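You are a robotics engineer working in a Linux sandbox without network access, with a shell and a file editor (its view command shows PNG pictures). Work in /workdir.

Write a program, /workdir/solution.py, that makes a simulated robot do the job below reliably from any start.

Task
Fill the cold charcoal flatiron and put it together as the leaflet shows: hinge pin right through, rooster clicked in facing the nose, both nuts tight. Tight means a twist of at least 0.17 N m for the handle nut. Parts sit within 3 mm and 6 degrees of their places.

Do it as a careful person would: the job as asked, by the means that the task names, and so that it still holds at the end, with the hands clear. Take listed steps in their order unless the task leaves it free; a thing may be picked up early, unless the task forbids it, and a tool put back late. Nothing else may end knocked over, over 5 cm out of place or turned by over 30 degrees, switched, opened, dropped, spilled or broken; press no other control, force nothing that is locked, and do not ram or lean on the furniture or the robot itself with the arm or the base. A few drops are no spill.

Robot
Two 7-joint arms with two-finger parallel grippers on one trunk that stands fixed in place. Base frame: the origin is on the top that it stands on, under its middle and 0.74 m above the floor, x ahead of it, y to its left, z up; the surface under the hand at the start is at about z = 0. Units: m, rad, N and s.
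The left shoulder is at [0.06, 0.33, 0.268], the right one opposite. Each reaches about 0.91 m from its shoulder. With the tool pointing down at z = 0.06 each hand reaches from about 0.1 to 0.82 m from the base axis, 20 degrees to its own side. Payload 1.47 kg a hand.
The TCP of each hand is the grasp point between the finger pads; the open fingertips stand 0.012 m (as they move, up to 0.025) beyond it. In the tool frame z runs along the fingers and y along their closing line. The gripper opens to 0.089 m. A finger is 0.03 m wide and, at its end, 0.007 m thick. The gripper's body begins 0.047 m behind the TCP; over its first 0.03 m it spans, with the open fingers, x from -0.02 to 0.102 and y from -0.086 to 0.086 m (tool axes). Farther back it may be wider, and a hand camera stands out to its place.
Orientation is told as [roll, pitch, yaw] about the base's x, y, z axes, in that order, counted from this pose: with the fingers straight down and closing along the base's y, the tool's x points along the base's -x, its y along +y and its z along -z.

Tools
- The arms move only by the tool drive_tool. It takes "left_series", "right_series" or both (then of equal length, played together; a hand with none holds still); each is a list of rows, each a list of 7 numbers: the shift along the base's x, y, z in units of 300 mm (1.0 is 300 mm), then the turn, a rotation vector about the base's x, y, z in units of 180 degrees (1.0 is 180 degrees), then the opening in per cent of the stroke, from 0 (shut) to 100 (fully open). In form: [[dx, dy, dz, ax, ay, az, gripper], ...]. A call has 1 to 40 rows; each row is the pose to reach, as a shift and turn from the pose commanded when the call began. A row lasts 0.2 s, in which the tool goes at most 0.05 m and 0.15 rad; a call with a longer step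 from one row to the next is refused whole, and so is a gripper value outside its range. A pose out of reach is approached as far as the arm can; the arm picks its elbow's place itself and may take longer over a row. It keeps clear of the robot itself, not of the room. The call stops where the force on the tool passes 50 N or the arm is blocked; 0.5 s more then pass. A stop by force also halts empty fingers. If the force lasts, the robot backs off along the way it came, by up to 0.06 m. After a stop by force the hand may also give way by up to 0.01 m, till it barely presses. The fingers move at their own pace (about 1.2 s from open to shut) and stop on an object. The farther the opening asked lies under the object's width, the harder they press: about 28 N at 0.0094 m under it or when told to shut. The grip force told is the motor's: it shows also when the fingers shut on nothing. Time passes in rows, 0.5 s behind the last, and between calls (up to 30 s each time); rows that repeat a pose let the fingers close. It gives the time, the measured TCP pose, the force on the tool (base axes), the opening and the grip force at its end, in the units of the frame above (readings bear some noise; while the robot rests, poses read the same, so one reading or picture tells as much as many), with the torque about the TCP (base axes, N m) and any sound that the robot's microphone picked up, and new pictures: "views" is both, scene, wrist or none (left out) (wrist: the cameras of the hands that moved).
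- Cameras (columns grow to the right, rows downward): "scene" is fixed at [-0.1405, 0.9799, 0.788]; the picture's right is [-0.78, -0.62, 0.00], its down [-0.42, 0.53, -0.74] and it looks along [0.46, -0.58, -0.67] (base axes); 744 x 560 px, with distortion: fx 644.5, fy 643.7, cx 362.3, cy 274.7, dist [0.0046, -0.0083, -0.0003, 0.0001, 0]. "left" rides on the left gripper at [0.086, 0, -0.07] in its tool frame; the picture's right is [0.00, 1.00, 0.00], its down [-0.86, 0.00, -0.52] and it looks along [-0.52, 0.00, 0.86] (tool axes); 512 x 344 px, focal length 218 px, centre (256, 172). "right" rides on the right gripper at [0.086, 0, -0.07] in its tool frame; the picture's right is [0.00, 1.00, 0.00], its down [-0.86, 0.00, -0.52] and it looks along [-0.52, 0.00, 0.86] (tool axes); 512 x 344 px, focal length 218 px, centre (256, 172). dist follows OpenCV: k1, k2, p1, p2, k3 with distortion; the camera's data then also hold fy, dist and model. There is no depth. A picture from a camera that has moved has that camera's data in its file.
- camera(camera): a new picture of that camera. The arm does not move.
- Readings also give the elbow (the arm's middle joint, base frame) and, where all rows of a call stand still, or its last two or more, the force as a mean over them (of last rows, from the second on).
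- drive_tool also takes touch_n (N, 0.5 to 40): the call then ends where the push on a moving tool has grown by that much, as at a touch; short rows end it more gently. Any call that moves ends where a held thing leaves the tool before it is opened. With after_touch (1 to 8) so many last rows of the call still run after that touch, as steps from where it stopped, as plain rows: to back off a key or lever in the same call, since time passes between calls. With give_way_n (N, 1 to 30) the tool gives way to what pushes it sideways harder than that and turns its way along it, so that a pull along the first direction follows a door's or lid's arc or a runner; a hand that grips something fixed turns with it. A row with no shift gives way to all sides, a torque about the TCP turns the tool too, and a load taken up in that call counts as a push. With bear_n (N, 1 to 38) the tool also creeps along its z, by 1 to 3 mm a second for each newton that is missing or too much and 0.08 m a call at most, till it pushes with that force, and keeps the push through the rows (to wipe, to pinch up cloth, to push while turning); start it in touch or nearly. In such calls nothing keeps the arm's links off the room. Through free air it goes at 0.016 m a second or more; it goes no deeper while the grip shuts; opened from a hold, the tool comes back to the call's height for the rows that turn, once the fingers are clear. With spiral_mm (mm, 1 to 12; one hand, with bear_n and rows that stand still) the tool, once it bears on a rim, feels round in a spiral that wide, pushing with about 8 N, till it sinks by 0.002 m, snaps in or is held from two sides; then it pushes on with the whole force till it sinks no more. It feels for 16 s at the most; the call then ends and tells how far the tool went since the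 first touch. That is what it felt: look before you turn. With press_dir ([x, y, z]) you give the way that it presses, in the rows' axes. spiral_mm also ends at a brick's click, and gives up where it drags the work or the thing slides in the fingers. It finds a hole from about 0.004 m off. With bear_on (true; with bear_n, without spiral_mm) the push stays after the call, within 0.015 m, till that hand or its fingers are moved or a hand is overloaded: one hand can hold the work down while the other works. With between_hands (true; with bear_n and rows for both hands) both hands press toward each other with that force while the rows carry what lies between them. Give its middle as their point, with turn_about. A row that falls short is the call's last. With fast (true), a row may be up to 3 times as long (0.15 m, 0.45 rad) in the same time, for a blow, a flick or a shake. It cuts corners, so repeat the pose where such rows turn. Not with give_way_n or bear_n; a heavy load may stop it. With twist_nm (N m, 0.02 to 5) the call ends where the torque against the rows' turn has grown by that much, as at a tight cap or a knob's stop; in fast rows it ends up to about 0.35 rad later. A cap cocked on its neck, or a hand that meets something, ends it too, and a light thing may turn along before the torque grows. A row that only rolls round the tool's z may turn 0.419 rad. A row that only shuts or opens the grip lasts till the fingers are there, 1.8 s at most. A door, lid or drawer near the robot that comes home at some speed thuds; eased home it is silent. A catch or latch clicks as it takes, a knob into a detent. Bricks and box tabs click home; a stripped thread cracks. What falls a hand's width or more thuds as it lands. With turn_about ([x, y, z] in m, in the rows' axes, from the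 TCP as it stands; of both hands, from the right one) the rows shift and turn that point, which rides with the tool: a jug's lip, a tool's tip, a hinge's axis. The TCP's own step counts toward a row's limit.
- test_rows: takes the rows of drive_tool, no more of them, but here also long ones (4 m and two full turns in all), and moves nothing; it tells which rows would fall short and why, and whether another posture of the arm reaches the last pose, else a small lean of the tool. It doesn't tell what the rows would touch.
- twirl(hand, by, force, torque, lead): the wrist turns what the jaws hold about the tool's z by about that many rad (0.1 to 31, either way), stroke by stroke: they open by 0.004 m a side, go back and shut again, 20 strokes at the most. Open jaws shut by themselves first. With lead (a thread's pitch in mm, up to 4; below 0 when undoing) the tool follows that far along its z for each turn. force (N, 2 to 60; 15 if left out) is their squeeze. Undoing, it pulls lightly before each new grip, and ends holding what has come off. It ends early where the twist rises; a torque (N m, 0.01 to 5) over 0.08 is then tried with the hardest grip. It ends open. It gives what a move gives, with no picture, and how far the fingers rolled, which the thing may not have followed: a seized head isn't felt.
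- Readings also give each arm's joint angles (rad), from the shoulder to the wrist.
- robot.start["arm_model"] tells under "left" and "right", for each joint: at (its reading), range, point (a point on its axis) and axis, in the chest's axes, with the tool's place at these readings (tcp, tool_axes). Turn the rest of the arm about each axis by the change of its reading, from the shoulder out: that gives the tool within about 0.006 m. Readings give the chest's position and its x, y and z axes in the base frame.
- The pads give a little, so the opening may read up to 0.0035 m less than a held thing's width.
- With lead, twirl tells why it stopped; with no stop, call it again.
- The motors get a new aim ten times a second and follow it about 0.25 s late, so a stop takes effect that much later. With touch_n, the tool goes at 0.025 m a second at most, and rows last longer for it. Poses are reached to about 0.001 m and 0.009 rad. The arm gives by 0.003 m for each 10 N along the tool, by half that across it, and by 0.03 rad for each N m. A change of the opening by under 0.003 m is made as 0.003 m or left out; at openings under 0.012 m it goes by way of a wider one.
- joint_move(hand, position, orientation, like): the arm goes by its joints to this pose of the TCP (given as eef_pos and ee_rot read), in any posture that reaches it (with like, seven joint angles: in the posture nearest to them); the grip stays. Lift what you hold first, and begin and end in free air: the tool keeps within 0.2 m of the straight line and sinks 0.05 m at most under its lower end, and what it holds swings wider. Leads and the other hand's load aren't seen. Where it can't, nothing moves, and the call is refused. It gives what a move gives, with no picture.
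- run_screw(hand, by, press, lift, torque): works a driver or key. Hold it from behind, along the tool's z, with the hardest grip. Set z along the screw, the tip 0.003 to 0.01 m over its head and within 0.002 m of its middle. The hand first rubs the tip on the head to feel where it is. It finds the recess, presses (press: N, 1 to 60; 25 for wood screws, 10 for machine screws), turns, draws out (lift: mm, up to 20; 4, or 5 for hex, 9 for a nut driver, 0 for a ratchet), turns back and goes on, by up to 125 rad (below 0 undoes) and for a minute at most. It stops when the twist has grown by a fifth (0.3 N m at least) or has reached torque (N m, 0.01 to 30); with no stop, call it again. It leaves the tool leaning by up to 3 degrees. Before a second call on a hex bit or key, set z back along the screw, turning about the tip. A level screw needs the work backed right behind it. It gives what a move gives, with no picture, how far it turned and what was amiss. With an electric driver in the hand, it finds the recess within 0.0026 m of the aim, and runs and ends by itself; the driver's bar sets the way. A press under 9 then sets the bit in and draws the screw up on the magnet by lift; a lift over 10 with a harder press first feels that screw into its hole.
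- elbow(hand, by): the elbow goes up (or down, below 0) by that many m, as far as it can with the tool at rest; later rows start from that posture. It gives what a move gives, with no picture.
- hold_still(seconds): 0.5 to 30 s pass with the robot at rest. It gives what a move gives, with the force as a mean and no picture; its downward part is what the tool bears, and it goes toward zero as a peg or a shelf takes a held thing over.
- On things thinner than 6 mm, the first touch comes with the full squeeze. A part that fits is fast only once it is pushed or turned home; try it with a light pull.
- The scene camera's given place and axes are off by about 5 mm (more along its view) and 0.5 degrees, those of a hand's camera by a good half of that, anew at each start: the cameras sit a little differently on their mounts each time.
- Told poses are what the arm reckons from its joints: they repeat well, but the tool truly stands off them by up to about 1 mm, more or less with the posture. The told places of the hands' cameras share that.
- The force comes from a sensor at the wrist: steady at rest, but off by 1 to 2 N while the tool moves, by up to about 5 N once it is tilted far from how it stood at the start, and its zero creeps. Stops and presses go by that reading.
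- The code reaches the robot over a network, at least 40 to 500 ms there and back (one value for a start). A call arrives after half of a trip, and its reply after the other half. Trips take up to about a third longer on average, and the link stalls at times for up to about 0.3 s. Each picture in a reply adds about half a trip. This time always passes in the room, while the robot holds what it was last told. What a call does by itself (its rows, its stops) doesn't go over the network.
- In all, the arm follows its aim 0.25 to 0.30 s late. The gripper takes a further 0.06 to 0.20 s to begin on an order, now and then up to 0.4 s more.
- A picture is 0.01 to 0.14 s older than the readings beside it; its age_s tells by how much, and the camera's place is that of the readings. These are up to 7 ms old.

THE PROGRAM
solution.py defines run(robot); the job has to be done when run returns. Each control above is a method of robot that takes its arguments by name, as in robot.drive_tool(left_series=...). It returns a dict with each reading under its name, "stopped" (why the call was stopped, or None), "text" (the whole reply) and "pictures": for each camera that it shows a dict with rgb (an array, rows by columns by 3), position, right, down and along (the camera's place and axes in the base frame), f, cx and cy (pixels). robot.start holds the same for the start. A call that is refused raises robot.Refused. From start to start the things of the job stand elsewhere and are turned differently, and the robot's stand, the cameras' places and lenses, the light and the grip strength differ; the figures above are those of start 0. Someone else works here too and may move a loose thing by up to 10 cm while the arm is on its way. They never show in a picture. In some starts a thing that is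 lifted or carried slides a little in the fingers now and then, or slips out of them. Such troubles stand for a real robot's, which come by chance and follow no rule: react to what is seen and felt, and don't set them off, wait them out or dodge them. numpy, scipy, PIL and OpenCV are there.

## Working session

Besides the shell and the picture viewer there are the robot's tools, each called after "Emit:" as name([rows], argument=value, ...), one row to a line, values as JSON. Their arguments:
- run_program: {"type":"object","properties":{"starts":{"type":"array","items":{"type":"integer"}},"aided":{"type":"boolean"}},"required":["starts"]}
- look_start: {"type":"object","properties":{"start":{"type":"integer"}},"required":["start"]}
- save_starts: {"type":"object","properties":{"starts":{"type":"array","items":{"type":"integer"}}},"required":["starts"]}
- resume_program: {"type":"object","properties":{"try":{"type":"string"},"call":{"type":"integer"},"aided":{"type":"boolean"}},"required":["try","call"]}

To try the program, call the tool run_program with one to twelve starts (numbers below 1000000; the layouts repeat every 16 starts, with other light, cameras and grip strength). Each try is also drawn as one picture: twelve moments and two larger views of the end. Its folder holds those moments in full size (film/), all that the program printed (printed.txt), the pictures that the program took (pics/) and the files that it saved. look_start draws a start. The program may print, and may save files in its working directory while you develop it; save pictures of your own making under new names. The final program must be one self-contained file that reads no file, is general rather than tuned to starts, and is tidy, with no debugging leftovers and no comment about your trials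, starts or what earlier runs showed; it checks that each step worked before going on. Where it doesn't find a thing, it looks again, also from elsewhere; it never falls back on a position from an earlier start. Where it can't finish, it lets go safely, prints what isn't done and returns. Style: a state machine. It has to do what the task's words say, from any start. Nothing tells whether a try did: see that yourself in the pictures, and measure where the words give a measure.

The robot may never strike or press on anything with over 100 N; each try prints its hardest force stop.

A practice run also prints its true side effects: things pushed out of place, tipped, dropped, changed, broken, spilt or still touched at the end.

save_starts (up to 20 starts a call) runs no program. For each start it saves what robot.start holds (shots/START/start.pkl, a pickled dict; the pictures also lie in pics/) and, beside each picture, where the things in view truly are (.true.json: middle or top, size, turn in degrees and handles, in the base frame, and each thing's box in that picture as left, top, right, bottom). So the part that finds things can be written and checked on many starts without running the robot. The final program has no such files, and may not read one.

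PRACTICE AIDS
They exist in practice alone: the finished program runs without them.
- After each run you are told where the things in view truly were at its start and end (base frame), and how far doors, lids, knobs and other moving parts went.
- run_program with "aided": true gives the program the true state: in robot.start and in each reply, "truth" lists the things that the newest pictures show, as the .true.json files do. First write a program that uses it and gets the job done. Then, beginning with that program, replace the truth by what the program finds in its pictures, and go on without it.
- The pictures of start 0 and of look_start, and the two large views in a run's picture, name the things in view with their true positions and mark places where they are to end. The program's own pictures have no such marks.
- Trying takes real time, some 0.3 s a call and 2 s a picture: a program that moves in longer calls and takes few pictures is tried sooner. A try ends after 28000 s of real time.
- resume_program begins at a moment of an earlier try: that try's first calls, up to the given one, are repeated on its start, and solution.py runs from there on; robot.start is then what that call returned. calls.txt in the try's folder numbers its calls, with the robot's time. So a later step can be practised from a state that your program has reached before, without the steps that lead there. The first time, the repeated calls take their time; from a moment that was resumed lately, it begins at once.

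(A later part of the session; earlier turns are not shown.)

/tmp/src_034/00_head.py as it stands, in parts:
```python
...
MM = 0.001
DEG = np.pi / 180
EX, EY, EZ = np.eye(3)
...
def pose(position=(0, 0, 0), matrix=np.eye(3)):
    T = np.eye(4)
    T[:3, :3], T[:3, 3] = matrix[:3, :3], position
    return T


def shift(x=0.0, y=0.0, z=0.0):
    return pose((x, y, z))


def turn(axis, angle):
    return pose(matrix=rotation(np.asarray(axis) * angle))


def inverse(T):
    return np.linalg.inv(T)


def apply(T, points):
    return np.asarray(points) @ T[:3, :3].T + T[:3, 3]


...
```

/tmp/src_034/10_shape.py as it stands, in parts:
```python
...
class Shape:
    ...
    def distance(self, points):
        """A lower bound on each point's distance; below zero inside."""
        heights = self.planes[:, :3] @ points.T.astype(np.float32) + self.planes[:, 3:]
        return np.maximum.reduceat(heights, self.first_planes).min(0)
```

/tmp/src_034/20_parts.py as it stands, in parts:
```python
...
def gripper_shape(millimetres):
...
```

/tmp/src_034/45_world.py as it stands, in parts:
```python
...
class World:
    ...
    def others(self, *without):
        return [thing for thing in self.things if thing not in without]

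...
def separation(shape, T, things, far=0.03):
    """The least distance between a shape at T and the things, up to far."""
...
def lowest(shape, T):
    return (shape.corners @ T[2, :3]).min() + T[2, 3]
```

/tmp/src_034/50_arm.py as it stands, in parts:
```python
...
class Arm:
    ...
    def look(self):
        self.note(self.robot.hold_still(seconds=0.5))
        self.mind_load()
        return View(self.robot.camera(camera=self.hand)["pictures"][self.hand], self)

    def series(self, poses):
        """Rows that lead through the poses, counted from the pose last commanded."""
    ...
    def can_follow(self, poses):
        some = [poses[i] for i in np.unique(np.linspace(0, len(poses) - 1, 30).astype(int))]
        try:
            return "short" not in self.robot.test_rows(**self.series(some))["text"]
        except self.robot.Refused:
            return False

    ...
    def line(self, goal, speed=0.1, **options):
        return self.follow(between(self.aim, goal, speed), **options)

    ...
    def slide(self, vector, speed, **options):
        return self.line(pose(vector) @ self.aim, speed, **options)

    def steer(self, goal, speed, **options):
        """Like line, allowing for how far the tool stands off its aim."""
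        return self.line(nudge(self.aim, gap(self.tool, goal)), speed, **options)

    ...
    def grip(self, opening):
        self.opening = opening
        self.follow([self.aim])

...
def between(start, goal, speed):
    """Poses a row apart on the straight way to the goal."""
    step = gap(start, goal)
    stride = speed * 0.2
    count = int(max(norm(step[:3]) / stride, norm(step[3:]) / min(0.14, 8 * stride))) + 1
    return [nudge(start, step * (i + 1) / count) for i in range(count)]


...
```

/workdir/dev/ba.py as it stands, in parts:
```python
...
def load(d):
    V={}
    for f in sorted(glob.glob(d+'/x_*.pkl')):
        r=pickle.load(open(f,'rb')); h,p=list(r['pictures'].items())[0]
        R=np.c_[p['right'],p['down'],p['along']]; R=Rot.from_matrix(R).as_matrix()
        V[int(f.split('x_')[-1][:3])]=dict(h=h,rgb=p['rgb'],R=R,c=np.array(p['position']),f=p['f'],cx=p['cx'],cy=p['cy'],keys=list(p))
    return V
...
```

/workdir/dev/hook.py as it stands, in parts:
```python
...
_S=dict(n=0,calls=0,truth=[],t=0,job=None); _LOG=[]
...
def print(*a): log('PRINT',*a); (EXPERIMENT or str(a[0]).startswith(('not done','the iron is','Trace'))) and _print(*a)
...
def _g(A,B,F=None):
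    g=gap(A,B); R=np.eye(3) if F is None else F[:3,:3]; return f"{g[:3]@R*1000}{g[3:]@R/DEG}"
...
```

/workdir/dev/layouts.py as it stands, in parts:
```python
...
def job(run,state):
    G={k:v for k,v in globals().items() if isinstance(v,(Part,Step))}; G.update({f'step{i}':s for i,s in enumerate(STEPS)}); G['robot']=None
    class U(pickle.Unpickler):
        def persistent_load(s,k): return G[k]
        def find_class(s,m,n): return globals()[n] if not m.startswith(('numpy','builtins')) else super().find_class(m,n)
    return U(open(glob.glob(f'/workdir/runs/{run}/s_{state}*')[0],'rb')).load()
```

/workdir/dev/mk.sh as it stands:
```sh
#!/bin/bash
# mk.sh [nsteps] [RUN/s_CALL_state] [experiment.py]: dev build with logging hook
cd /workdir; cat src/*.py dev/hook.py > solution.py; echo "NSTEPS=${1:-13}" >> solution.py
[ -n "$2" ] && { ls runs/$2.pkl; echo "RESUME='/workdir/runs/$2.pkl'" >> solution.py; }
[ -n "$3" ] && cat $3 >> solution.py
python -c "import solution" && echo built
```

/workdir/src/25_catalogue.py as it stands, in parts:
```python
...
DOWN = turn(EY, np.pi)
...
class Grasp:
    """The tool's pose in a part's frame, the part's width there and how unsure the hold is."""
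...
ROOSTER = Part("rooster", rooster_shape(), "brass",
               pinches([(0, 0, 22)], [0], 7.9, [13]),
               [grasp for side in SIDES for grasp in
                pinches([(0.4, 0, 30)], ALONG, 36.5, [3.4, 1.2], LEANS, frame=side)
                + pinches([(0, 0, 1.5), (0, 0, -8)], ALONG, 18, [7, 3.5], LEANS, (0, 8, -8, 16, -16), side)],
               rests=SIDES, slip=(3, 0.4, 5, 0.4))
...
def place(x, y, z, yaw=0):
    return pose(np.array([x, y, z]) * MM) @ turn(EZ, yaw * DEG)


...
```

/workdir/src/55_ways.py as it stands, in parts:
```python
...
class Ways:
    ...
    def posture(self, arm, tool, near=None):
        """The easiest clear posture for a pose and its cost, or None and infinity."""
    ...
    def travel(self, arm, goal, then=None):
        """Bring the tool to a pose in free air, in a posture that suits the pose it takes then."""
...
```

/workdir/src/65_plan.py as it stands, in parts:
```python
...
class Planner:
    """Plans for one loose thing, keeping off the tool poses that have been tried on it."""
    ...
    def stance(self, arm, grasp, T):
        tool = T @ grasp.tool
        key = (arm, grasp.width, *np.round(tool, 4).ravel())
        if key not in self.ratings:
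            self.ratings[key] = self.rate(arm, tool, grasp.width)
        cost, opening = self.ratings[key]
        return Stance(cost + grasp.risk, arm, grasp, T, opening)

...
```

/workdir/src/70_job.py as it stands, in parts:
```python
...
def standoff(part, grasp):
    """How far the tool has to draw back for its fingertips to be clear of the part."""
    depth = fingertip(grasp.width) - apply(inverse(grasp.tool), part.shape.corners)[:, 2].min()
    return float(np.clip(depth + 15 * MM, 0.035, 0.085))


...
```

```bash
cd /workdir; cat > /tmp/t.py <<'EOF'
exec(open('/workdir/dev/layouts.py').read())
import time
for run,st,ways in (('037_start54','84_drag',(270,260)),):
  j=job(run,st); w,y=j.world,j.ways; thing=j.thing
  P=Planner(w,y,thing,[]); shape=thing.part.shape
  for psi,lat,h in product(ways,(0,6,10),(3,5)):
    foot=lowest(shape,thing.pose); c=apply(thing.pose,shape.centre); c[2]=foot+h*MM
    way=turn(EZ,psi*DEG)[:3,0]; out=[]; t0=time.time(); c=c+np.cross(EZ,way)*lat*MM
    for si,lean,sp in product(range(225,360,15),(18,24,30,40,50),range(0,360,15)):
        tool=turn(turn(EZ,si*DEG)[:3,1],lean*DEG)@turn(EZ,(psi+sp)*DEG)@DOWN
        skin=apply(tool,gripper_shape(0).skin); low=skin[:,2].min(); tip=skin[skin[:,2]<low+5*MM].mean(0); tip[2]=low
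        T=next(T for T in (pose(c-tip-way*b*MM)@tool for b in range(10,200,2)) if separation(gripper_shape(0),T,[thing],.005)>2*MM)
        g=Grasp(inverse(thing.pose)@T,0)
        for arm in y.arms[:1]:
            s=P.stance(arm,g,thing.pose)
            if s.cost<8: out.append((s.cost,arm.hand,si,lean,sp,separation(gripper_shape(0),T,[y.berths[arm]])*1000,y.posture(arm,T)[0],(T[:3,3]+tip)*1000))
    out.sort(key=lambda o:o[0]); print(psi,lat,h,len(out),f'{time.time()-t0:.1f}s')
    for o in out[:3]: print(f"  {o[0]:.1f} {o[1]} side {o[2]} lean {o[3]} spin {o[4]} berth {o[5]:.0f}",o[6].round(2),o[7].round())
EOF
python /tmp/t.py
```

```text
270 0 3 8 4.2s
  3.2 left side 300 lean 30 spin 255 berth 14 [ 1.47 -0.86 -1.13  3.06 -0.9   1.39  1.05] [166. 316.  12.]
  4.3 left side 300 lean 30 spin 270 berth 13 [ 1.47 -0.85 -1.13  3.06 -0.91  1.39  1.31] [166. 318.  12.]
  5.1 left side 285 lean 30 spin 270 berth 12 [ 1.71 -1.2  -1.32  3.06 -1.13  1.72  1.61] [166. 316.  12.]
270 0 5 8 3.7s
  2.9 left side 300 lean 30 spin 255 berth 13 [ 1.42 -0.79 -1.04  3.07 -0.84  1.34  1.  ] [166. 314.  14.]
  3.7 left side 285 lean 30 spin 270 berth 11 [ 1.71 -1.21 -1.31  3.06 -1.13  1.73  1.61] [166. 316.  14.]
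  3.8 left side 285 lean 30 spin 255 berth 13 [ 1.73 -1.3  -1.34  3.07 -1.14  1.81  1.4 ] [166. 314.  14.]
270 6 3 4 3.5s
  5.0 left side 300 lean 24 spin 255 berth 18 [ 1.55 -1.68 -1.44  3.06 -1.26  2.07  1.27] [172. 314.  12.]
  5.0 left side 285 lean 30 spin 255 berth 19 [ 1.71 -1.21 -1.32  3.06 -1.13  1.73  1.35] [172. 314.  12.]
  5.9 left side 255 lean 40 spin 255 berth 6 [-2.74  1.85 -1.19  3.06  1.24  1.9   0.  ] [172. 316.  12.]
270 6 5 5 3.3s
  3.4 left side 285 lean 30 spin 255 berth 19 [ 1.68 -1.09 -1.25  3.07 -1.07  1.62  1.31] [172. 312.  14.]
  4.1 left side 300 lean 24 spin 255 berth 18 [ 1.53 -1.51 -1.37  3.07 -1.2   1.91  1.22] [172. 312.  14.]
  5.6 left side 270 lean 30 spin 270 berth 10 [ 1.89 -1.71 -1.48  3.06 -1.34  2.22  1.88] [172. 310.  14.]
270 10 3 2 3.4s
  4.8 left side 285 lean 30 spin 255 berth 21 [ 1.65 -0.99 -1.22  3.06 -1.04  1.53  1.27] [176. 312.  12.]
  5.9 left side 270 lean 30 spin 255 berth 19 [ 1.88 -1.76 -1.49  3.07 -1.35  2.27  1.61] [176. 312.  12.]
270 10 5 2 3.2s
  4.3 left side 285 lean 30 spin 255 berth 21 [ 1.61 -0.9  -1.14  3.07 -0.98  1.45  1.22] [176. 310.  14.]
  5.4 left side 270 lean 30 spin 255 berth 20 [ 1.9  -1.71 -1.47  3.06 -1.32  2.22  1.61] [176. 310.  14.]
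260 0 3 2 3.8s
  4.3 left side 300 lean 24 spin 270 berth 17 [ 1.54 -1.69 -1.44  3.07 -1.26  2.08  1.35] [172. 316.  12.]
  5.1 left side 285 lean 30 spin 270 berth 19 [ 1.71 -1.21 -1.33  3.06 -1.14  1.73  1.44] [172. 316.  12.]
260 0 5 5 3.5s
  3.4 left side 285 lean 30 spin 270 berth 19 [ 1.68 -1.1  -1.25  3.07 -1.07  1.62  1.4 ] [171. 314.  14.]
  3.9 left side 300 lean 24 spin 270 berth 17 [ 1.55 -1.65 -1.42  3.06 -1.24  2.04  1.35] [171. 314.  14.]
  5.6 left side 270 lean 30 spin 270 berth 14 [ 1.9  -1.89 -1.52  3.07 -1.36  2.4   1.75] [171. 314.  14.]
260 6 3 3 3.5s
  5.7 left side 270 lean 30 spin 270 berth 19 [ 1.87 -1.56 -1.44  3.07 -1.31  2.07  1.66] [177. 311.  12.]
  6.0 left side 255 lean 40 spin 270 berth 10 [-2.85  1.75 -1.25  3.05  1.2   1.76  0.09] [177. 311.  12.]
  6.1 left side 285 lean 30 spin 270 berth 23 [ 1.61 -0.91 -1.16  3.07 -1.    1.45  1.31] [177. 313.  12.]
260 6 5 3 3.3s
  4.7 left side 270 lean 30 spin 270 berth 19 [ 1.87 -1.56 -1.43  3.07 -1.29  2.08  1.66] [177. 311.  14.]
  5.0 left side 285 lean 30 spin 270 berth 23 [ 1.61 -0.92 -1.15  3.07 -1.    1.47  1.31] [177. 313.  14.]
  5.5 left side 255 lean 40 spin 270 berth 10 [ 2.05 -0.77 -1.21  3.07 -1.06  1.49  1.75] [177. 309.  14.]
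260 10 3 0 3.4s
260 10 5 0 3.1s
```

```bash
cd /workdir; cat > /tmp/x.py <<'EOF'
def EXPERIMENT(j):
    del j.survey
    thing=j.thing; arm=j.ways.arms[0]; shape=thing.part.shape
    def truth():
        arm.look(); t=[t for t in _S['truth'] if t['name']=='rooster latch']
        return (np.array(t[0]['centre']),t[0]['yaw']) if t else (thing.middle,None)
    for psi,si,lean,sp in [(270,300,30,270)]:
        c=apply(thing.pose,shape.centre); c[2]=lowest(shape,thing.pose)+4*MM; way=turn(EZ,psi*DEG)[:3,0]
        tool=turn(turn(EZ,si*DEG)[:3,1],lean*DEG)@turn(EZ,(psi+sp)*DEG)@DOWN
        skin=apply(tool,gripper_shape(0).skin); low=skin[:,2].min(); tip=skin[skin[:,2]<low+5*MM].mean(0); tip[2]=low
        tool=next(T for T in (pose(c-tip-way*b*MM)@tool for b in range(10,200,2)) if separation(gripper_shape(0),T,[thing],.005)>2*MM)
        arm.grip(0)
        j.ways.travel(arm, shift(z=.035)@tool, tool)
        print('above',arm.posture.round(2).tolist())
        a,ya=truth()
        print('reach',arm.can_follow([tool]),arm.can_follow(between(arm.aim,tool,.02)+between(tool,pose(way*.15)@tool,.05)))
        print(arm.steer(tool, 0.01, touch_n=4),'at',_g(tool,arm.tool),arm.force,arm.posture.round(2).tolist(),arm.reply['stopped'])
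        for k in range(1,7):
            print('   ',arm.line(pose(way*.025*k)@tool,0.012),_g(tool,arm.tool),arm.force,arm.reply['stopped'],arm.posture.round(2).tolist())
            b,yb=truth(); print('       moved',(b-a)*1000,ya,yb)
        arm.slide(30*MM*EZ,.04)
EOF
dev/mk.sh 13 037_start54/s_84_drag /tmp/x.py
```

```text
runs/037_start54/s_84_drag.pkl
built
```

Emit:
resume_program(try="037_start54", call=84, aided=true)

```text
start 54: the program ran to its end; ended at 205 s after 18 calls; force stops 0; side effects: none; picture: runs/041_start54/film.png
truly, at the start (base frame, m): fire grate middle [0.21, 0.502, 0.027], turned 42.0 degrees; charcoal briquette middle [0.381, 0.629, 0.021], turned 57.0 degrees; charcoal briquette middle [0.252, 0.655, 0.021], turned -105.0 degrees; charcoal briquette middle [0.415, 0.482, 0.021], turned -35.0 degrees; flatiron lid middle [0.218, -0.026, 0.061], turned -102.0 degrees; hinge pin middle [0.372, 0.145, 0.026], turned -90.0 degrees; heat shield middle [0.409, 0.268, 0.015], turned 85.0 degrees; wooden handle middle [0.541, 0.008, 0.011], turned -163.0 degrees; rooster latch middle [0.161, 0.289, 0.017], turned 50.0 degrees; handle nut middle [0.415, 0.067, 0.016], turned -108.0 degrees; handle nut middle [0.402, 0.012, 0.016], turned -80.0 degrees; charcoal flatiron leaflet middle [0.577, 0.382, 0.133], turned -90.0 degrees; charcoal flatiron work board middle [0.292, 0.3, 0.017], turned -90.0 degrees; flatiron body middle [0.242, 0.299, 0.05], turned -90.0 degrees
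truly, at the end (base frame, m): fire grate middle [0.21, 0.502, 0.027], turned 42.0 degrees; charcoal briquette middle [0.381, 0.629, 0.021], turned 57.0 degrees; charcoal briquette middle [0.252, 0.655, 0.021], turned -105.0 degrees; charcoal briquette middle [0.415, 0.482, 0.021], turned -35.0 degrees; flatiron lid middle [0.218, -0.026, 0.061], turned -102.0 degrees; hinge pin middle [0.372, 0.145, 0.026], turned -90.0 degrees; heat shield middle [0.409, 0.268, 0.015], turned 85.0 degrees; wooden handle middle [0.541, 0.008, 0.011], turned -163.0 degrees; rooster latch middle [0.161, 0.289, 0.017], turned 50.0 degrees; handle nut middle [0.415, 0.067, 0.016], turned -108.0 degrees; handle nut middle [0.402, 0.012, 0.016], turned -80.0 degrees; flatiron body middle [0.242, 0.299, 0.05], turned -90.0 degrees; charcoal flatiron work board middle [0.292, 0.3, 0.017], turned -90.0 degrees; charcoal flatiron leaflet middle [0.577, 0.382, 0.133], turned -90.0 degrees
 line 2173, in f
    try: r=o(s,*a,**k)
           ~^^^^^^^^^^
  File "solution.py", line 1395, in travel
    self.go(arm, goal, posture)
    ~~~~~~~^^^^^^^^^^^^^^^^^^^^
  File "solution.py", line 1403, in go
    raise Trouble("no clear way for the arm")
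<run_path>.Trouble: no clear way for the arm
```

```bash
cd /workdir; grep -v "^ \|Traceback" runs/041_start54/log.txt | cut -c1-250 | head -20
```

```text
85 175s    shut to 0.0
88 183s     drive_tool left hand OOR: row 4 (row 4: the arm would meet the robot's body; short by 0.011 m and 0.0 rad) F [-0.1, 0.0, 0.3] z 0.1115 w 0.0 [0.935, -0.846, -0.319, 3.026, -0.372, 1.48, 0.92]
91 189s     drive_tool left hand OOR: row 7 (row 7: the arm would meet the robot's body; short by 0.011 m and 0.0 rad) F [-0.3, -0.1, 0.0] z 0.1116 w 0.0 [0.887, -0.836, -0.26, 3.028, -0.339, 1.464, 0.887]
94 195s     drive_tool left hand OOR: row 8 (row 8: the arm would meet the robot's body; short by 0.011 m and 0.0 rad) F [-0.2, -0.4, 0.3] z 0.1119 w 0.0 [0.85, -0.829, -0.22, 3.03, -0.316, 1.457, 0.864]
97 203s     drive_tool left hand OOR: row 10 (row 10: the arm would meet the robot's body; short by 0.011 m and 0.0 rad) F [-0.3, -0.3, 0.0] z 0.1109 w 0.0 [0.845, -0.826, -0.215, 3.032, -0.314, 1.45, 0.86]
98 203s     rows short short by 0.008 m and 0.0 rad; no clear posture reaches the last pose from here; it does with the tool turned by [0.175, -0.157, -0.122] rad about the base axes)
99 203s     rows short short by 0.013 m and 0.0 rad; no clear posture reaches the last pose from here; it does with the tool turned by [0.175, -0.157, -0.122] rad about the base axes)
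100 203s     rows short short by 0.013 m and 0.0 rad; no clear posture reaches the last pose from here; it does with the tool turned by [0.175, -0.157, -0.122] rad about the base axes)
101 203s     rows short short by 0.035 m and 0.0 rad; no clear posture reaches the last pose from here; it does with the tool turned by [0.175, -0.157, -0.122] rad about the base axes)
102 203s     rows short short by 0.013 m and 0.0 rad; no clear posture reaches the last pose from here; it does with the tool turned by [0.175, -0.157, -0.122] rad about the base axes)
102 203s TROUBLE travel no clear way for the arm []
<run_path>.Trouble: no clear way for the arm
```

```bash
cd /workdir; cat > /tmp/x.py <<'EOF'
def EXPERIMENT(j):
    del j.survey
    thing=j.thing; arm=j.ways.arms[0]; shape=thing.part.shape; w=j.world; y=j.ways
    C=[]
    c=apply(thing.pose,shape.centre); c[2]=lowest(shape,thing.pose)+4*MM
    for psi in (270,):
      way=turn(EZ,psi*DEG)[:3,0]
      for si,lean,sp in product(range(0,360,15),(18,30,40,50,60),range(0,360,30)):
        tool=turn(turn(EZ,si*DEG)[:3,1],lean*DEG)@turn(EZ,(psi+sp)*DEG)@DOWN
        skin=apply(tool,gripper_shape(0).skin); low=skin[:,2].min(); tip=skin[skin[:,2]<low+5*MM].mean(0); tip[2]=low
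        tool=next(T for T in (pose(c-tip-way*b*MM)@tool for b in range(10,200,2)) if separation(gripper_shape(0),T,[thing],.005)>2*MM)
        C.append((('rake',si,lean,sp),tool,0))
    plumb = apply(thing.pose, shape.centre) + np.arange(30)[:, None] * MM * EZ
    top = plumb[np.argmax(shape.distance(apply(inverse(thing.pose), plumb)) > 0)]
    for si,lean,sp in product(np.arange(0,360,7.5),(18,30,40,50,58),(0,180)):
        tool = turn(EZ,si*DEG) @ turn(EY, lean*DEG) @ turn(EZ,sp*DEG) @ DOWN
        corners = apply(tool, gripper_shape(0).corners)
        tip = corners[corners[:, 2] < corners[:, 2].min() + MM].mean(0)
        C.append((('press',si,lean,sp),pose(top-tip)@tool,0))
    for i,g in enumerate(ROOSTER.spare_holds):
        T=thing.pose@g.tool
        if T[2,2]<-.3: C.append((('grasp',i,round(np.degrees(np.arccos(-T[2,2]))),g.width),T,g.width+3*MM))
    arm.grip(0)
    T0=place(166,240,70)@turn(EZ,285*DEG)@turn(EY,30*DEG)@turn(EZ,255*DEG)@DOWN
    y.travel(arm,T0)
    R=[]
    for key,T,wd in C:
        sh=gripper_shape(round(wd/MM))
        if separation(sh,T,w.others(thing))<MM or lowest(sh,T)<MM: continue
        arm.opening=wd
        try: txt=j.robot.r.test_rows(**arm.series([T]))['text']
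        except Exception as e: txt=str(e)
        R.append((key,T,wd,txt,y.posture(arm,T),separation(sh,T,[y.berths[arm]])))
    _pk.dump(R,open('scan.pkl','wb')); print(len(C),len(R))
EOF
dev/mk.sh 13 037_start54/s_84_drag /tmp/x.py
```

```text
runs/037_start54/s_84_drag.pkl
built
```

Emit:
resume_program(try="037_start54", call=84, aided=true)

```text
start 54: the program ran to its end; ended at 245 s after 161 calls; force stops 0; side effects: none; picture: runs/042_start54/film.png
truly, at the start (base frame, m): fire grate middle [0.21, 0.502, 0.027], turned 42.0 degrees; charcoal briquette middle [0.381, 0.629, 0.021], turned 57.0 degrees; charcoal briquette middle [0.252, 0.655, 0.021], turned -105.0 degrees; charcoal briquette middle [0.415, 0.482, 0.021], turned -35.0 degrees; flatiron lid middle [0.218, -0.026, 0.061], turned -102.0 degrees; hinge pin middle [0.372, 0.145, 0.026], turned -90.0 degrees; heat shield middle [0.409, 0.268, 0.015], turned 85.0 degrees; wooden handle middle [0.541, 0.008, 0.011], turned -163.0 degrees; rooster latch middle [0.161, 0.289, 0.017], turned 50.0 degrees; handle nut middle [0.415, 0.067, 0.016], turned -108.0 degrees; handle nut middle [0.402, 0.012, 0.016], turned -80.0 degrees; charcoal flatiron leaflet middle [0.577, 0.382, 0.133], turned -90.0 degrees; charcoal flatiron work board middle [0.292, 0.3, 0.017], turned -90.0 degrees; flatiron body middle [0.242, 0.299, 0.05], turned -90.0 degrees
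truly, at the end (base frame, m): fire grate middle [0.21, 0.502, 0.027], turned 42.0 degrees; charcoal briquette middle [0.381, 0.629, 0.021], turned 57.0 degrees; charcoal briquette middle [0.252, 0.655, 0.021], turned -105.0 degrees; charcoal briquette middle [0.415, 0.482, 0.021], turned -35.0 degrees; flatiron lid middle [0.218, -0.026, 0.061], turned -102.0 degrees; hinge pin middle [0.372, 0.145, 0.026], turned -90.0 degrees; heat shield middle [0.409, 0.268, 0.015], turned 85.0 degrees; wooden handle middle [0.541, 0.008, 0.011], turned -163.0 degrees; rooster latch middle [0.161, 0.289, 0.017], turned 50.0 degrees; handle nut middle [0.415, 0.067, 0.016], turned -108.0 degrees; handle nut middle [0.402, 0.012, 0.016], turned -80.0 degrees; flatiron body middle [0.242, 0.299, 0.05], turned -90.0 degrees; charcoal flatiron work board middle [0.292, 0.3, 0.017], turned -90.0 degrees; charcoal flatiron leaflet middle [0.577, 0.382, 0.133], turned -90.0 degrees
2254 157
```

```bash
cd /workdir; cat > /tmp/t.py <<'EOF'
import pickle,numpy as np,glob
R=pickle.load(open(sorted(glob.glob('runs/*/scan.pkl'))[-1],'rb'))
n=0
for key,T,wd,txt,(q,c),b in R:
    st='OK' if 'short' not in txt else 'other' if 'another posture' in txt else None
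    if st or c<6: print(key[0],*[float(k) for k in key[1:]],st,f'cost {c:.1f} berth {b*1000:.0f}',None if q is None else q.round(1))
EOF
python /tmp/t.py | head -90
```

```text
rake 60.0 60.0 330.0 None cost 2.8 berth -18 [-2.9  1.8  1.   3.1 -1.1  1.9  1.6]
rake 75.0 60.0 90.0 None cost 0.1 berth -11 [-0.7  0.1 -0.2  2.8  0.4  1.2  1.9]
rake 90.0 40.0 60.0 None cost 4.0 berth -8 [ 1.2  1.8 -1.6  3.   1.4  2.5  0.7]
rake 90.0 40.0 240.0 None cost 4.0 berth -8 [ 1.2  1.8 -1.6  3.   1.4  2.5 -2.5]
rake 90.0 40.0 330.0 None cost 4.1 berth -16 [ 1.2  1.8 -1.6  3.1  1.3  2.4 -1. ]
rake 90.0 50.0 60.0 None cost 0.4 berth -3 [-0.9 -0.2  0.   3.   0.6  1.1  1.2]
rake 90.0 50.0 240.0 None cost 0.4 berth -2 [-0.9 -0.2  0.   3.   0.6  1.1 -1.9]
rake 90.0 60.0 240.0 None cost 0.2 berth 4 [-1.2  0.1  0.2  2.9  0.5  1.2 -2. ]
rake 105.0 50.0 210.0 None cost 2.9 berth -16 [ 2.6  1.8  1.1  3.1 -1.2  2.  -1.4]
rake 105.0 50.0 270.0 None cost 2.8 berth -14 [ 2.7  1.8  1.1  3.  -1.2  1.9 -0.3]
rake 105.0 60.0 210.0 None cost 1.5 berth -12 [-0.2  0.  -1.   3.   0.6  1.2 -2.8]
rake 105.0 60.0 240.0 None cost 0.9 berth -16 [-0.5  0.  -0.8  3.   0.6  1.2 -2.3]
rake 105.0 60.0 300.0 None cost 0.2 berth 3 [-1.1  0.1 -0.2  3.   0.6  1.1 -1.3]
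rake 120.0 50.0 300.0 None cost 3.3 berth -17 [ 0.7  1.8 -1.3  3.1  1.4  2.6 -2.1]
rake 240.0 50.0 210.0 None cost 2.1 berth -12 [-2.3  1.8 -1.1  3.   1.2  2.  -0.4]
rake 240.0 50.0 270.0 None cost 2.1 berth -17 [-2.5  1.8 -1.1  3.   1.2  1.8  0.6]
rake 240.0 50.0 300.0 None cost 2.1 berth -17 [-2.4  1.8 -1.1  3.   1.2  1.9  1.1]
rake 240.0 50.0 330.0 None cost 2.1 berth -19 [-2.4  1.8 -1.1  3.   1.2  2.   1.6]
rake 240.0 60.0 300.0 None cost 1.7 berth -18 [-2.5  1.8 -1.   2.9  1.1  1.9  1.1]
rake 255.0 40.0 270.0 OK cost 2.8 berth -6 [-2.7  1.9 -1.2  3.1  1.2  1.9  0.3]
rake 255.0 50.0 90.0 None cost 0.4 berth -20 [ 1.4 -0.2 -0.3  3.  -0.6  1.1 -1.4]
rake 255.0 50.0 270.0 OK cost 0.4 berth -2 [ 1.4 -0.2 -0.3  3.  -0.6  1.1  1.7]
rake 270.0 30.0 270.0 OK cost inf berth 2 None
rake 270.0 60.0 180.0 None cost 4.7 berth -14 [-1.4  1.9  1.4  3.1 -1.3  2.9  0.5]
rake 285.0 30.0 270.0 OK cost 2.9 berth 12 [ 1.7 -1.2 -1.3  3.1 -1.1  1.7  1.6]
rake 300.0 30.0 270.0 OK cost 1.9 berth 12 [ 1.4 -0.8 -1.1  3.1 -0.8  1.3  1.3]
rake 330.0 18.0 270.0 OK cost inf berth 12 None
press 0.0 18.0 180.0 OK cost inf berth 13 None
press 7.5 18.0 180.0 OK cost inf berth 11 None
press 15.0 18.0 180.0 OK cost inf berth 6 None
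press 22.5 18.0 0.0 other cost inf berth -3 None
press 22.5 18.0 180.0 OK cost inf berth 1 None
press 37.5 50.0 180.0 None cost 3.9 berth -19 [ 2.2  1.8 -1.5  3.1  1.3  2.7 -0.5]
press 60.0 58.0 180.0 None cost 3.8 berth -5 [ 1.9  1.8 -1.5  3.1  1.3  2.8 -0.4]
press 67.5 58.0 180.0 OK cost inf berth -5 None
press 75.0 50.0 180.0 other cost inf berth -5 None
press 82.5 50.0 180.0 other cost inf berth -7 None
press 90.0 50.0 180.0 other cost inf berth -10 None
press 217.5 50.0 0.0 None cost 4.4 berth -18 [ 2.9 -1.4 -1.6  3.1 -1.3  2.3 -2.7]
press 217.5 58.0 0.0 None cost 1.7 berth -18 [-2.   1.8 -1.   3.   1.1  1.9  1.6]
press 225.0 50.0 0.0 None cost 2.2 berth -12 [-2.2  1.8 -1.1  3.   1.2  1.9  1.6]
press 225.0 58.0 0.0 None cost 1.8 berth -10 [-2.3  1.8 -1.1  2.9  1.1  1.9  1.6]
press 232.5 50.0 0.0 None cost 2.2 berth -5 [-2.4  1.8 -1.2  3.   1.1  1.9  1.6]
press 232.5 58.0 0.0 None cost 1.9 berth -1 [-2.5  1.8 -1.1  2.9  1.1  1.8  1.6]
press 240.0 40.0 0.0 None cost 3.6 berth -3 [ 2.4 -1.5 -1.5  3.  -1.3  2.2 -2.8]
press 240.0 40.0 180.0 None cost 3.1 berth -3 [ 2.4 -1.2 -1.4  3.1 -1.2  1.9  0.2]
press 240.0 50.0 0.0 None cost 1.1 berth 3 [ 1.  -0.2  0.6  3.1 -0.4  1.1  2.8]
press 240.0 58.0 0.0 None cost 2.0 berth 8 [-2.6  1.8 -1.1  2.8  1.   1.8  1.6]
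press 247.5 40.0 0.0 None cost 2.9 berth 1 [-2.7  1.8 -1.3  3.   1.1  1.8  1.6]
press 247.5 40.0 180.0 None cost 2.2 berth 1 [ 2.2 -0.8 -1.1  3.1 -1.   1.5  0.1]
press 247.5 50.0 0.0 None cost 1.2 berth 11 [ 0.9 -0.2  0.5  3.  -0.4  1.1  2.9]
press 247.5 58.0 0.0 OK cost 2.1 berth 12 [-2.8  1.8 -1.2  2.8  1.   1.8  1.6]
press 255.0 58.0 0.0 OK cost 2.0 berth 16 [ 2.7  0.2 -1.3  2.9 -0.2  1.1  2.8]
press 255.0 58.0 180.0 None cost 4.2 berth -5 [ 2.1 -1.6 -1.6  3.1 -1.3  2.6  0.3]
press 262.5 58.0 180.0 None cost 3.4 berth -8 [ 2.  -1.1 -1.4  3.1 -1.2  2.1  0.3]
press 270.0 58.0 180.0 None cost 2.7 berth -13 [ 1.9 -0.8 -1.3  3.1 -1.   1.8  0.2]
press 277.5 50.0 180.0 None cost 4.2 berth -20 [ 1.8 -1.8 -1.6  3.1 -1.3  2.6  0.5]
press 277.5 58.0 180.0 None cost 1.9 berth -20 [ 1.7 -0.5 -1.1  3.1 -0.8  1.6  0.1]
press 337.5 18.0 180.0 OK cost 6.3 berth 17 [ 1.3 -2.  -1.5  3.1 -1.2  2.2  1. ]
press 345.0 18.0 180.0 OK cost 7.0 berth 16 [ 2.5  2.  -1.6  3.1  1.3  2.2 -0.9]
press 352.5 18.0 180.0 OK cost 7.0 berth 15 [ 2.5  2.  -1.7  3.1  1.3  2.2 -0.8]
```

```bash
cd /workdir; cat > /tmp/x.py <<'EOF'
def EXPERIMENT(j):
    del j.survey
    thing=j.thing; arm=j.ways.arms[0]; shape=thing.part.shape
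    def truth():
        arm.look(); t=[t for t in _S['truth'] if t['name']=='rooster latch']
        return (np.array(t[0]['centre']),t[0]['yaw']) if t else (thing.middle,None)
    for psi,si,lean,sp in [(270,300,30,270)]:
        c=apply(thing.pose,shape.centre); c[2]=lowest(shape,thing.pose)+4*MM; way=turn(EZ,psi*DEG)[:3,0]
        tool=turn(turn(EZ,si*DEG)[:3,1],lean*DEG)@turn(EZ,(psi+sp)*DEG)@DOWN
        skin=apply(tool,gripper_shape(0).skin); low=skin[:,2].min(); tip=skin[skin[:,2]<low+5*MM].mean(0); tip[2]=low
        tool=next(T for T in (pose(c-tip-way*b*MM)@tool for b in range(10,200,2)) if separation(gripper_shape(0),T,[thing],.005)>2*MM)
        arm.grip(0)
        so=standoff(thing.part,Grasp(inverse(thing.pose)@tool,0)); print(so)
        j.ways.travel(arm, tool@shift(z=-so), tool)
        print('above',arm.posture.round(2).tolist())
        a,ya=truth()
        print('reach',arm.can_follow([tool]),arm.can_follow(between(arm.aim,tool,.02)+between(tool,pose(way*.15)@tool,.05)))
        print(arm.steer(tool, 0.01, touch_n=4),'at',_g(tool,arm.tool),arm.force,arm.posture.round(2).tolist(),arm.reply['stopped'])
        for k in range(1,7):
            print('   ',arm.line(pose(way*.025*k)@tool,0.012),_g(tool,arm.tool),arm.force,arm.reply['stopped'],arm.posture.round(2).tolist())
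            b,yb=truth(); print('       moved',(b-a)*1000,ya,yb)
        arm.slide(30*MM*EZ,.04)
EOF
dev/mk.sh 13 037_start54/s_84_drag /tmp/x.py
```

```text
runs/037_start54/s_84_drag.pkl
built
```

Emit:
resume_program(try="037_start54", call=84, aided=true)

```text
start 54: the program ran to its end; ended at 224 s after 28 calls; force stops 5, the hardest at 64 N; side effects: none; picture: runs/043_start54/film.png
truly, at the start (base frame, m): fire grate middle [0.21, 0.502, 0.027], turned 42.0 degrees; charcoal briquette middle [0.381, 0.629, 0.021], turned 57.0 degrees; charcoal briquette middle [0.252, 0.655, 0.021], turned -105.0 degrees; charcoal briquette middle [0.415, 0.482, 0.021], turned -35.0 degrees; flatiron lid middle [0.218, -0.026, 0.061], turned -102.0 degrees; hinge pin middle [0.372, 0.145, 0.026], turned -90.0 degrees; heat shield middle [0.409, 0.268, 0.015], turned 85.0 degrees; wooden handle middle [0.541, 0.008, 0.011], turned -163.0 degrees; rooster latch middle [0.161, 0.289, 0.017], turned 50.0 degrees; handle nut middle [0.415, 0.067, 0.016], turned -108.0 degrees; handle nut middle [0.402, 0.012, 0.016], turned -80.0 degrees; charcoal flatiron leaflet middle [0.577, 0.382, 0.133], turned -90.0 degrees; charcoal flatiron work board middle [0.292, 0.3, 0.017], turned -90.0 degrees; flatiron body middle [0.242, 0.299, 0.05], turned -90.0 degrees
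truly, at the end (base frame, m): fire grate middle [0.21, 0.501, 0.027], turned 42.0 degrees; charcoal briquette middle [0.381, 0.628, 0.021], turned 57.0 degrees; charcoal briquette middle [0.252, 0.654, 0.021], turned -105.0 degrees; charcoal briquette middle [0.415, 0.481, 0.021], turned -35.0 degrees; flatiron lid middle [0.218, -0.027, 0.061], turned -102.0 degrees; hinge pin middle [0.372, 0.144, 0.026], turned -90.0 degrees; heat shield middle [0.409, 0.267, 0.015], turned 85.0 degrees; wooden handle middle [0.541, 0.008, 0.011], turned -163.0 degrees; rooster latch middle [0.16, 0.286, 0.017], turned 51.0 degrees; handle nut middle [0.415, 0.066, 0.016], turned -108.0 degrees; handle nut middle [0.402, 0.011, 0.016], turned -80.0 degrees; flatiron body middle [0.243, 0.214, 0.05], turned -91.0 degrees; charcoal flatiron work board middle [0.292, 0.299, 0.017], turned -90.0 degrees
0.04422645234089872
above [0.87, -0.59, -0.22, 3.02, -0.31, 1.23, 0.9]
reach True True
False at [ 3.6 -6.7 14.3][ 0.  -0.1 -0. ] [-0.5  0.4  1.1] [0.83, -0.56, -0.24, 3.09, -0.35, 1.12, 0.9] stopped in row 17 (left hand): the force on the tool changed by as much as was asked; the commanded pose now lies on the row's line, as far along as the tool got
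    False [  4.4 -20.8   9.3][-4.4 -2.8  2.4] [ 0.1 -1.   1.6] stopped in row 10 (left hand): the force on the tool passed its limit at 64 N (the readings are from after the stop); the commanded pose is now the measured one [0.82, -0.62, -0.24, 3.12, -0.33, 1.06, 0.92]
       moved [-1. -1.  1.] 50.0 52.0
    False [  2.8 -37.3   8.4][-4.6 -2.7  3.4] [-0.3 -0.4  0. ] stopped in row 11 (left hand): the force on the tool passed its limit at 58 N (the readings are from after the stop); the commanded pose is now the measured one [0.87, -0.56, -0.22, 3.09, -0.27, 1.03, 0.96]
       moved [-1. -2.  0.] 50.0 51.0
    False [  2.9 -68.6   8.5][-5.4 -2.9  3.3] [-0.3  0.2  0.2] stopped in row 17 (left hand): the force on the tool passed its limit at 56 N (the readings are from after the stop); the commanded pose is now the measured one [0.95, -0.46, -0.18, 3.03, -0.18, 0.98, 0.99]
       moved [-1. -2.  0.] 50.0 51.0
    False [  2.6 -89.3   8.9][-4.4 -2.6  3.1] [ 0.  -0.1  0.3] stopped in row 13 (left hand): the force on the tool passed its limit at 55 N (the readings are from after the stop); the commanded pose is now the measured one [1.0, -0.37, -0.14, 2.97, -0.12, 0.97, 1.02]
       moved [-1. -2.  0.] 50.0 51.0
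    False [   2.3 -118.1    8.3][-5.1 -2.7  3.1] [ 0.2  0.2 -0.2] stopped in row 16 (left hand): the force on the tool passed its limit at 52 N (the readings are from after the stop); the commanded pose is now the measured one [1.04, -0.29, -0.1, 2.91, -0.05, 0.94, 1.04]
       moved [-1. -2.  0.] 50.0 51.0
    True [   1.1 -146.4    4.7][-1.5 -3.2  3.6] [ 0.5 19.9 24. ] None [1.09, -0.14, -0.06, 2.79, -0.02, 0.96, 1.12]
       moved [-1. -2.  0.] 50.0 51.0
```

```bash
cd /workdir; grep -v "^ \|Traceback\|PRINT" runs/043_start54/log.txt | cut -c1-250 | head -20
```

```text
85 175s    shut to 0.0
93 190s     drive_tool stopped in row 17 (left hand): touch F [-0.5, 0.4, 1.1] z 0.0549 w 0.0
94 193s     drive_tool stopped in row 10 (left hand): the force on the tool passed its limit at 64 N (the readings are from after the stop); the commanded pose is now the me F [0.1, -1.0, 1.6] z 0.0499 w 0.0
97 198s     drive_tool stopped in row 11 (left hand): the force on the tool passed its limit at 58 N (the readings are from after the stop); the commanded pose is now the me F [-0.3, -0.4, 0.0] z 0.049 w 0.0
100 204s     drive_tool stopped in row 17 (left hand): the force on the tool passed its limit at 56 N (the readings are from after the stop); the commanded pose is now the me F [-0.3, 0.2, 0.2] z 0.0491 w 0.0
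103 209s     drive_tool stopped in row 13 (left hand): the force on the tool passed its limit at 55 N (the readings are from after the stop); the commanded pose is now the me F [0.0, -0.1, 0.3] z 0.0495 w 0.0
106 215s     drive_tool stopped in row 16 (left hand): the force on the tool passed its limit at 52 N (the readings are from after the stop); the commanded pose is now the me F [0.2, 0.2, -0.2] z 0.0489 w 0.0
```

```bash
cd /workdir; cat > /tmp/t.py <<'EOF'
exec(open('/workdir/dev/layouts.py').read())
j=job('037_start54','84_drag'); w,y=j.world,j.ways; thing=j.thing; shape=thing.part.shape
psi,si,lean,sp=270,300,30,270
c=apply(thing.pose,shape.centre); c[2]=lowest(shape,thing.pose)+4*MM; way=turn(EZ,psi*DEG)[:3,0]
tool=turn(turn(EZ,si*DEG)[:3,1],lean*DEG)@turn(EZ,(psi+sp)*DEG)@DOWN
skin=apply(tool,gripper_shape(0).skin); low=skin[:,2].min(); tip=skin[skin[:,2]<low+5*MM].mean(0); tip[2]=low
tool=next(T for T in (pose(c-tip-way*b*MM)@tool for b in range(10,200,2)) if separation(gripper_shape(0),T,[thing],.005)>2*MM)
body=w.iron[0]; S=gripper_shape(0).skin
for name,T in (('goal',tool),('touch',pose(np.array([3.6,-6.7,14.3])*MM)@tool)):
    d=body.part.shape.distance(apply(inverse(body.pose)@T,S)); i=d.argmin()
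    print(name,T[:3,3]*1000,'sep',d[i]*1000,'tool pt',S[i]*1000,'world',apply(T,S[i])*1000)
print(tool.round(2))
EOF
python /tmp/t.py; ls runs/043_start54/film | head -20
```

```text
goal [161.59 308.89  40.57] sep 2.1701417 tool pt [ 20.    30.   -56.38] world [193.27 258.66  71.4 ]
touch [165.19 302.19  54.87] sep 3.7595928 tool pt [104.  18. -62.] world [280.16 265.19  74.77]
[[ 0.97 -0.06 -0.25  0.16]
 [ 0.06 -0.9   0.43  0.31]
 [-0.25 -0.43 -0.87  0.04]
 [ 0.    0.    0.    1.  ]]
00_172s.png
01_172s.png
02_182s.png
03_182s.png
04_193s.png
05_193s.png
06_204s.png
07_204s.png
08_215s.png
09_215s.png
10_224s.png
11_224s.png
```

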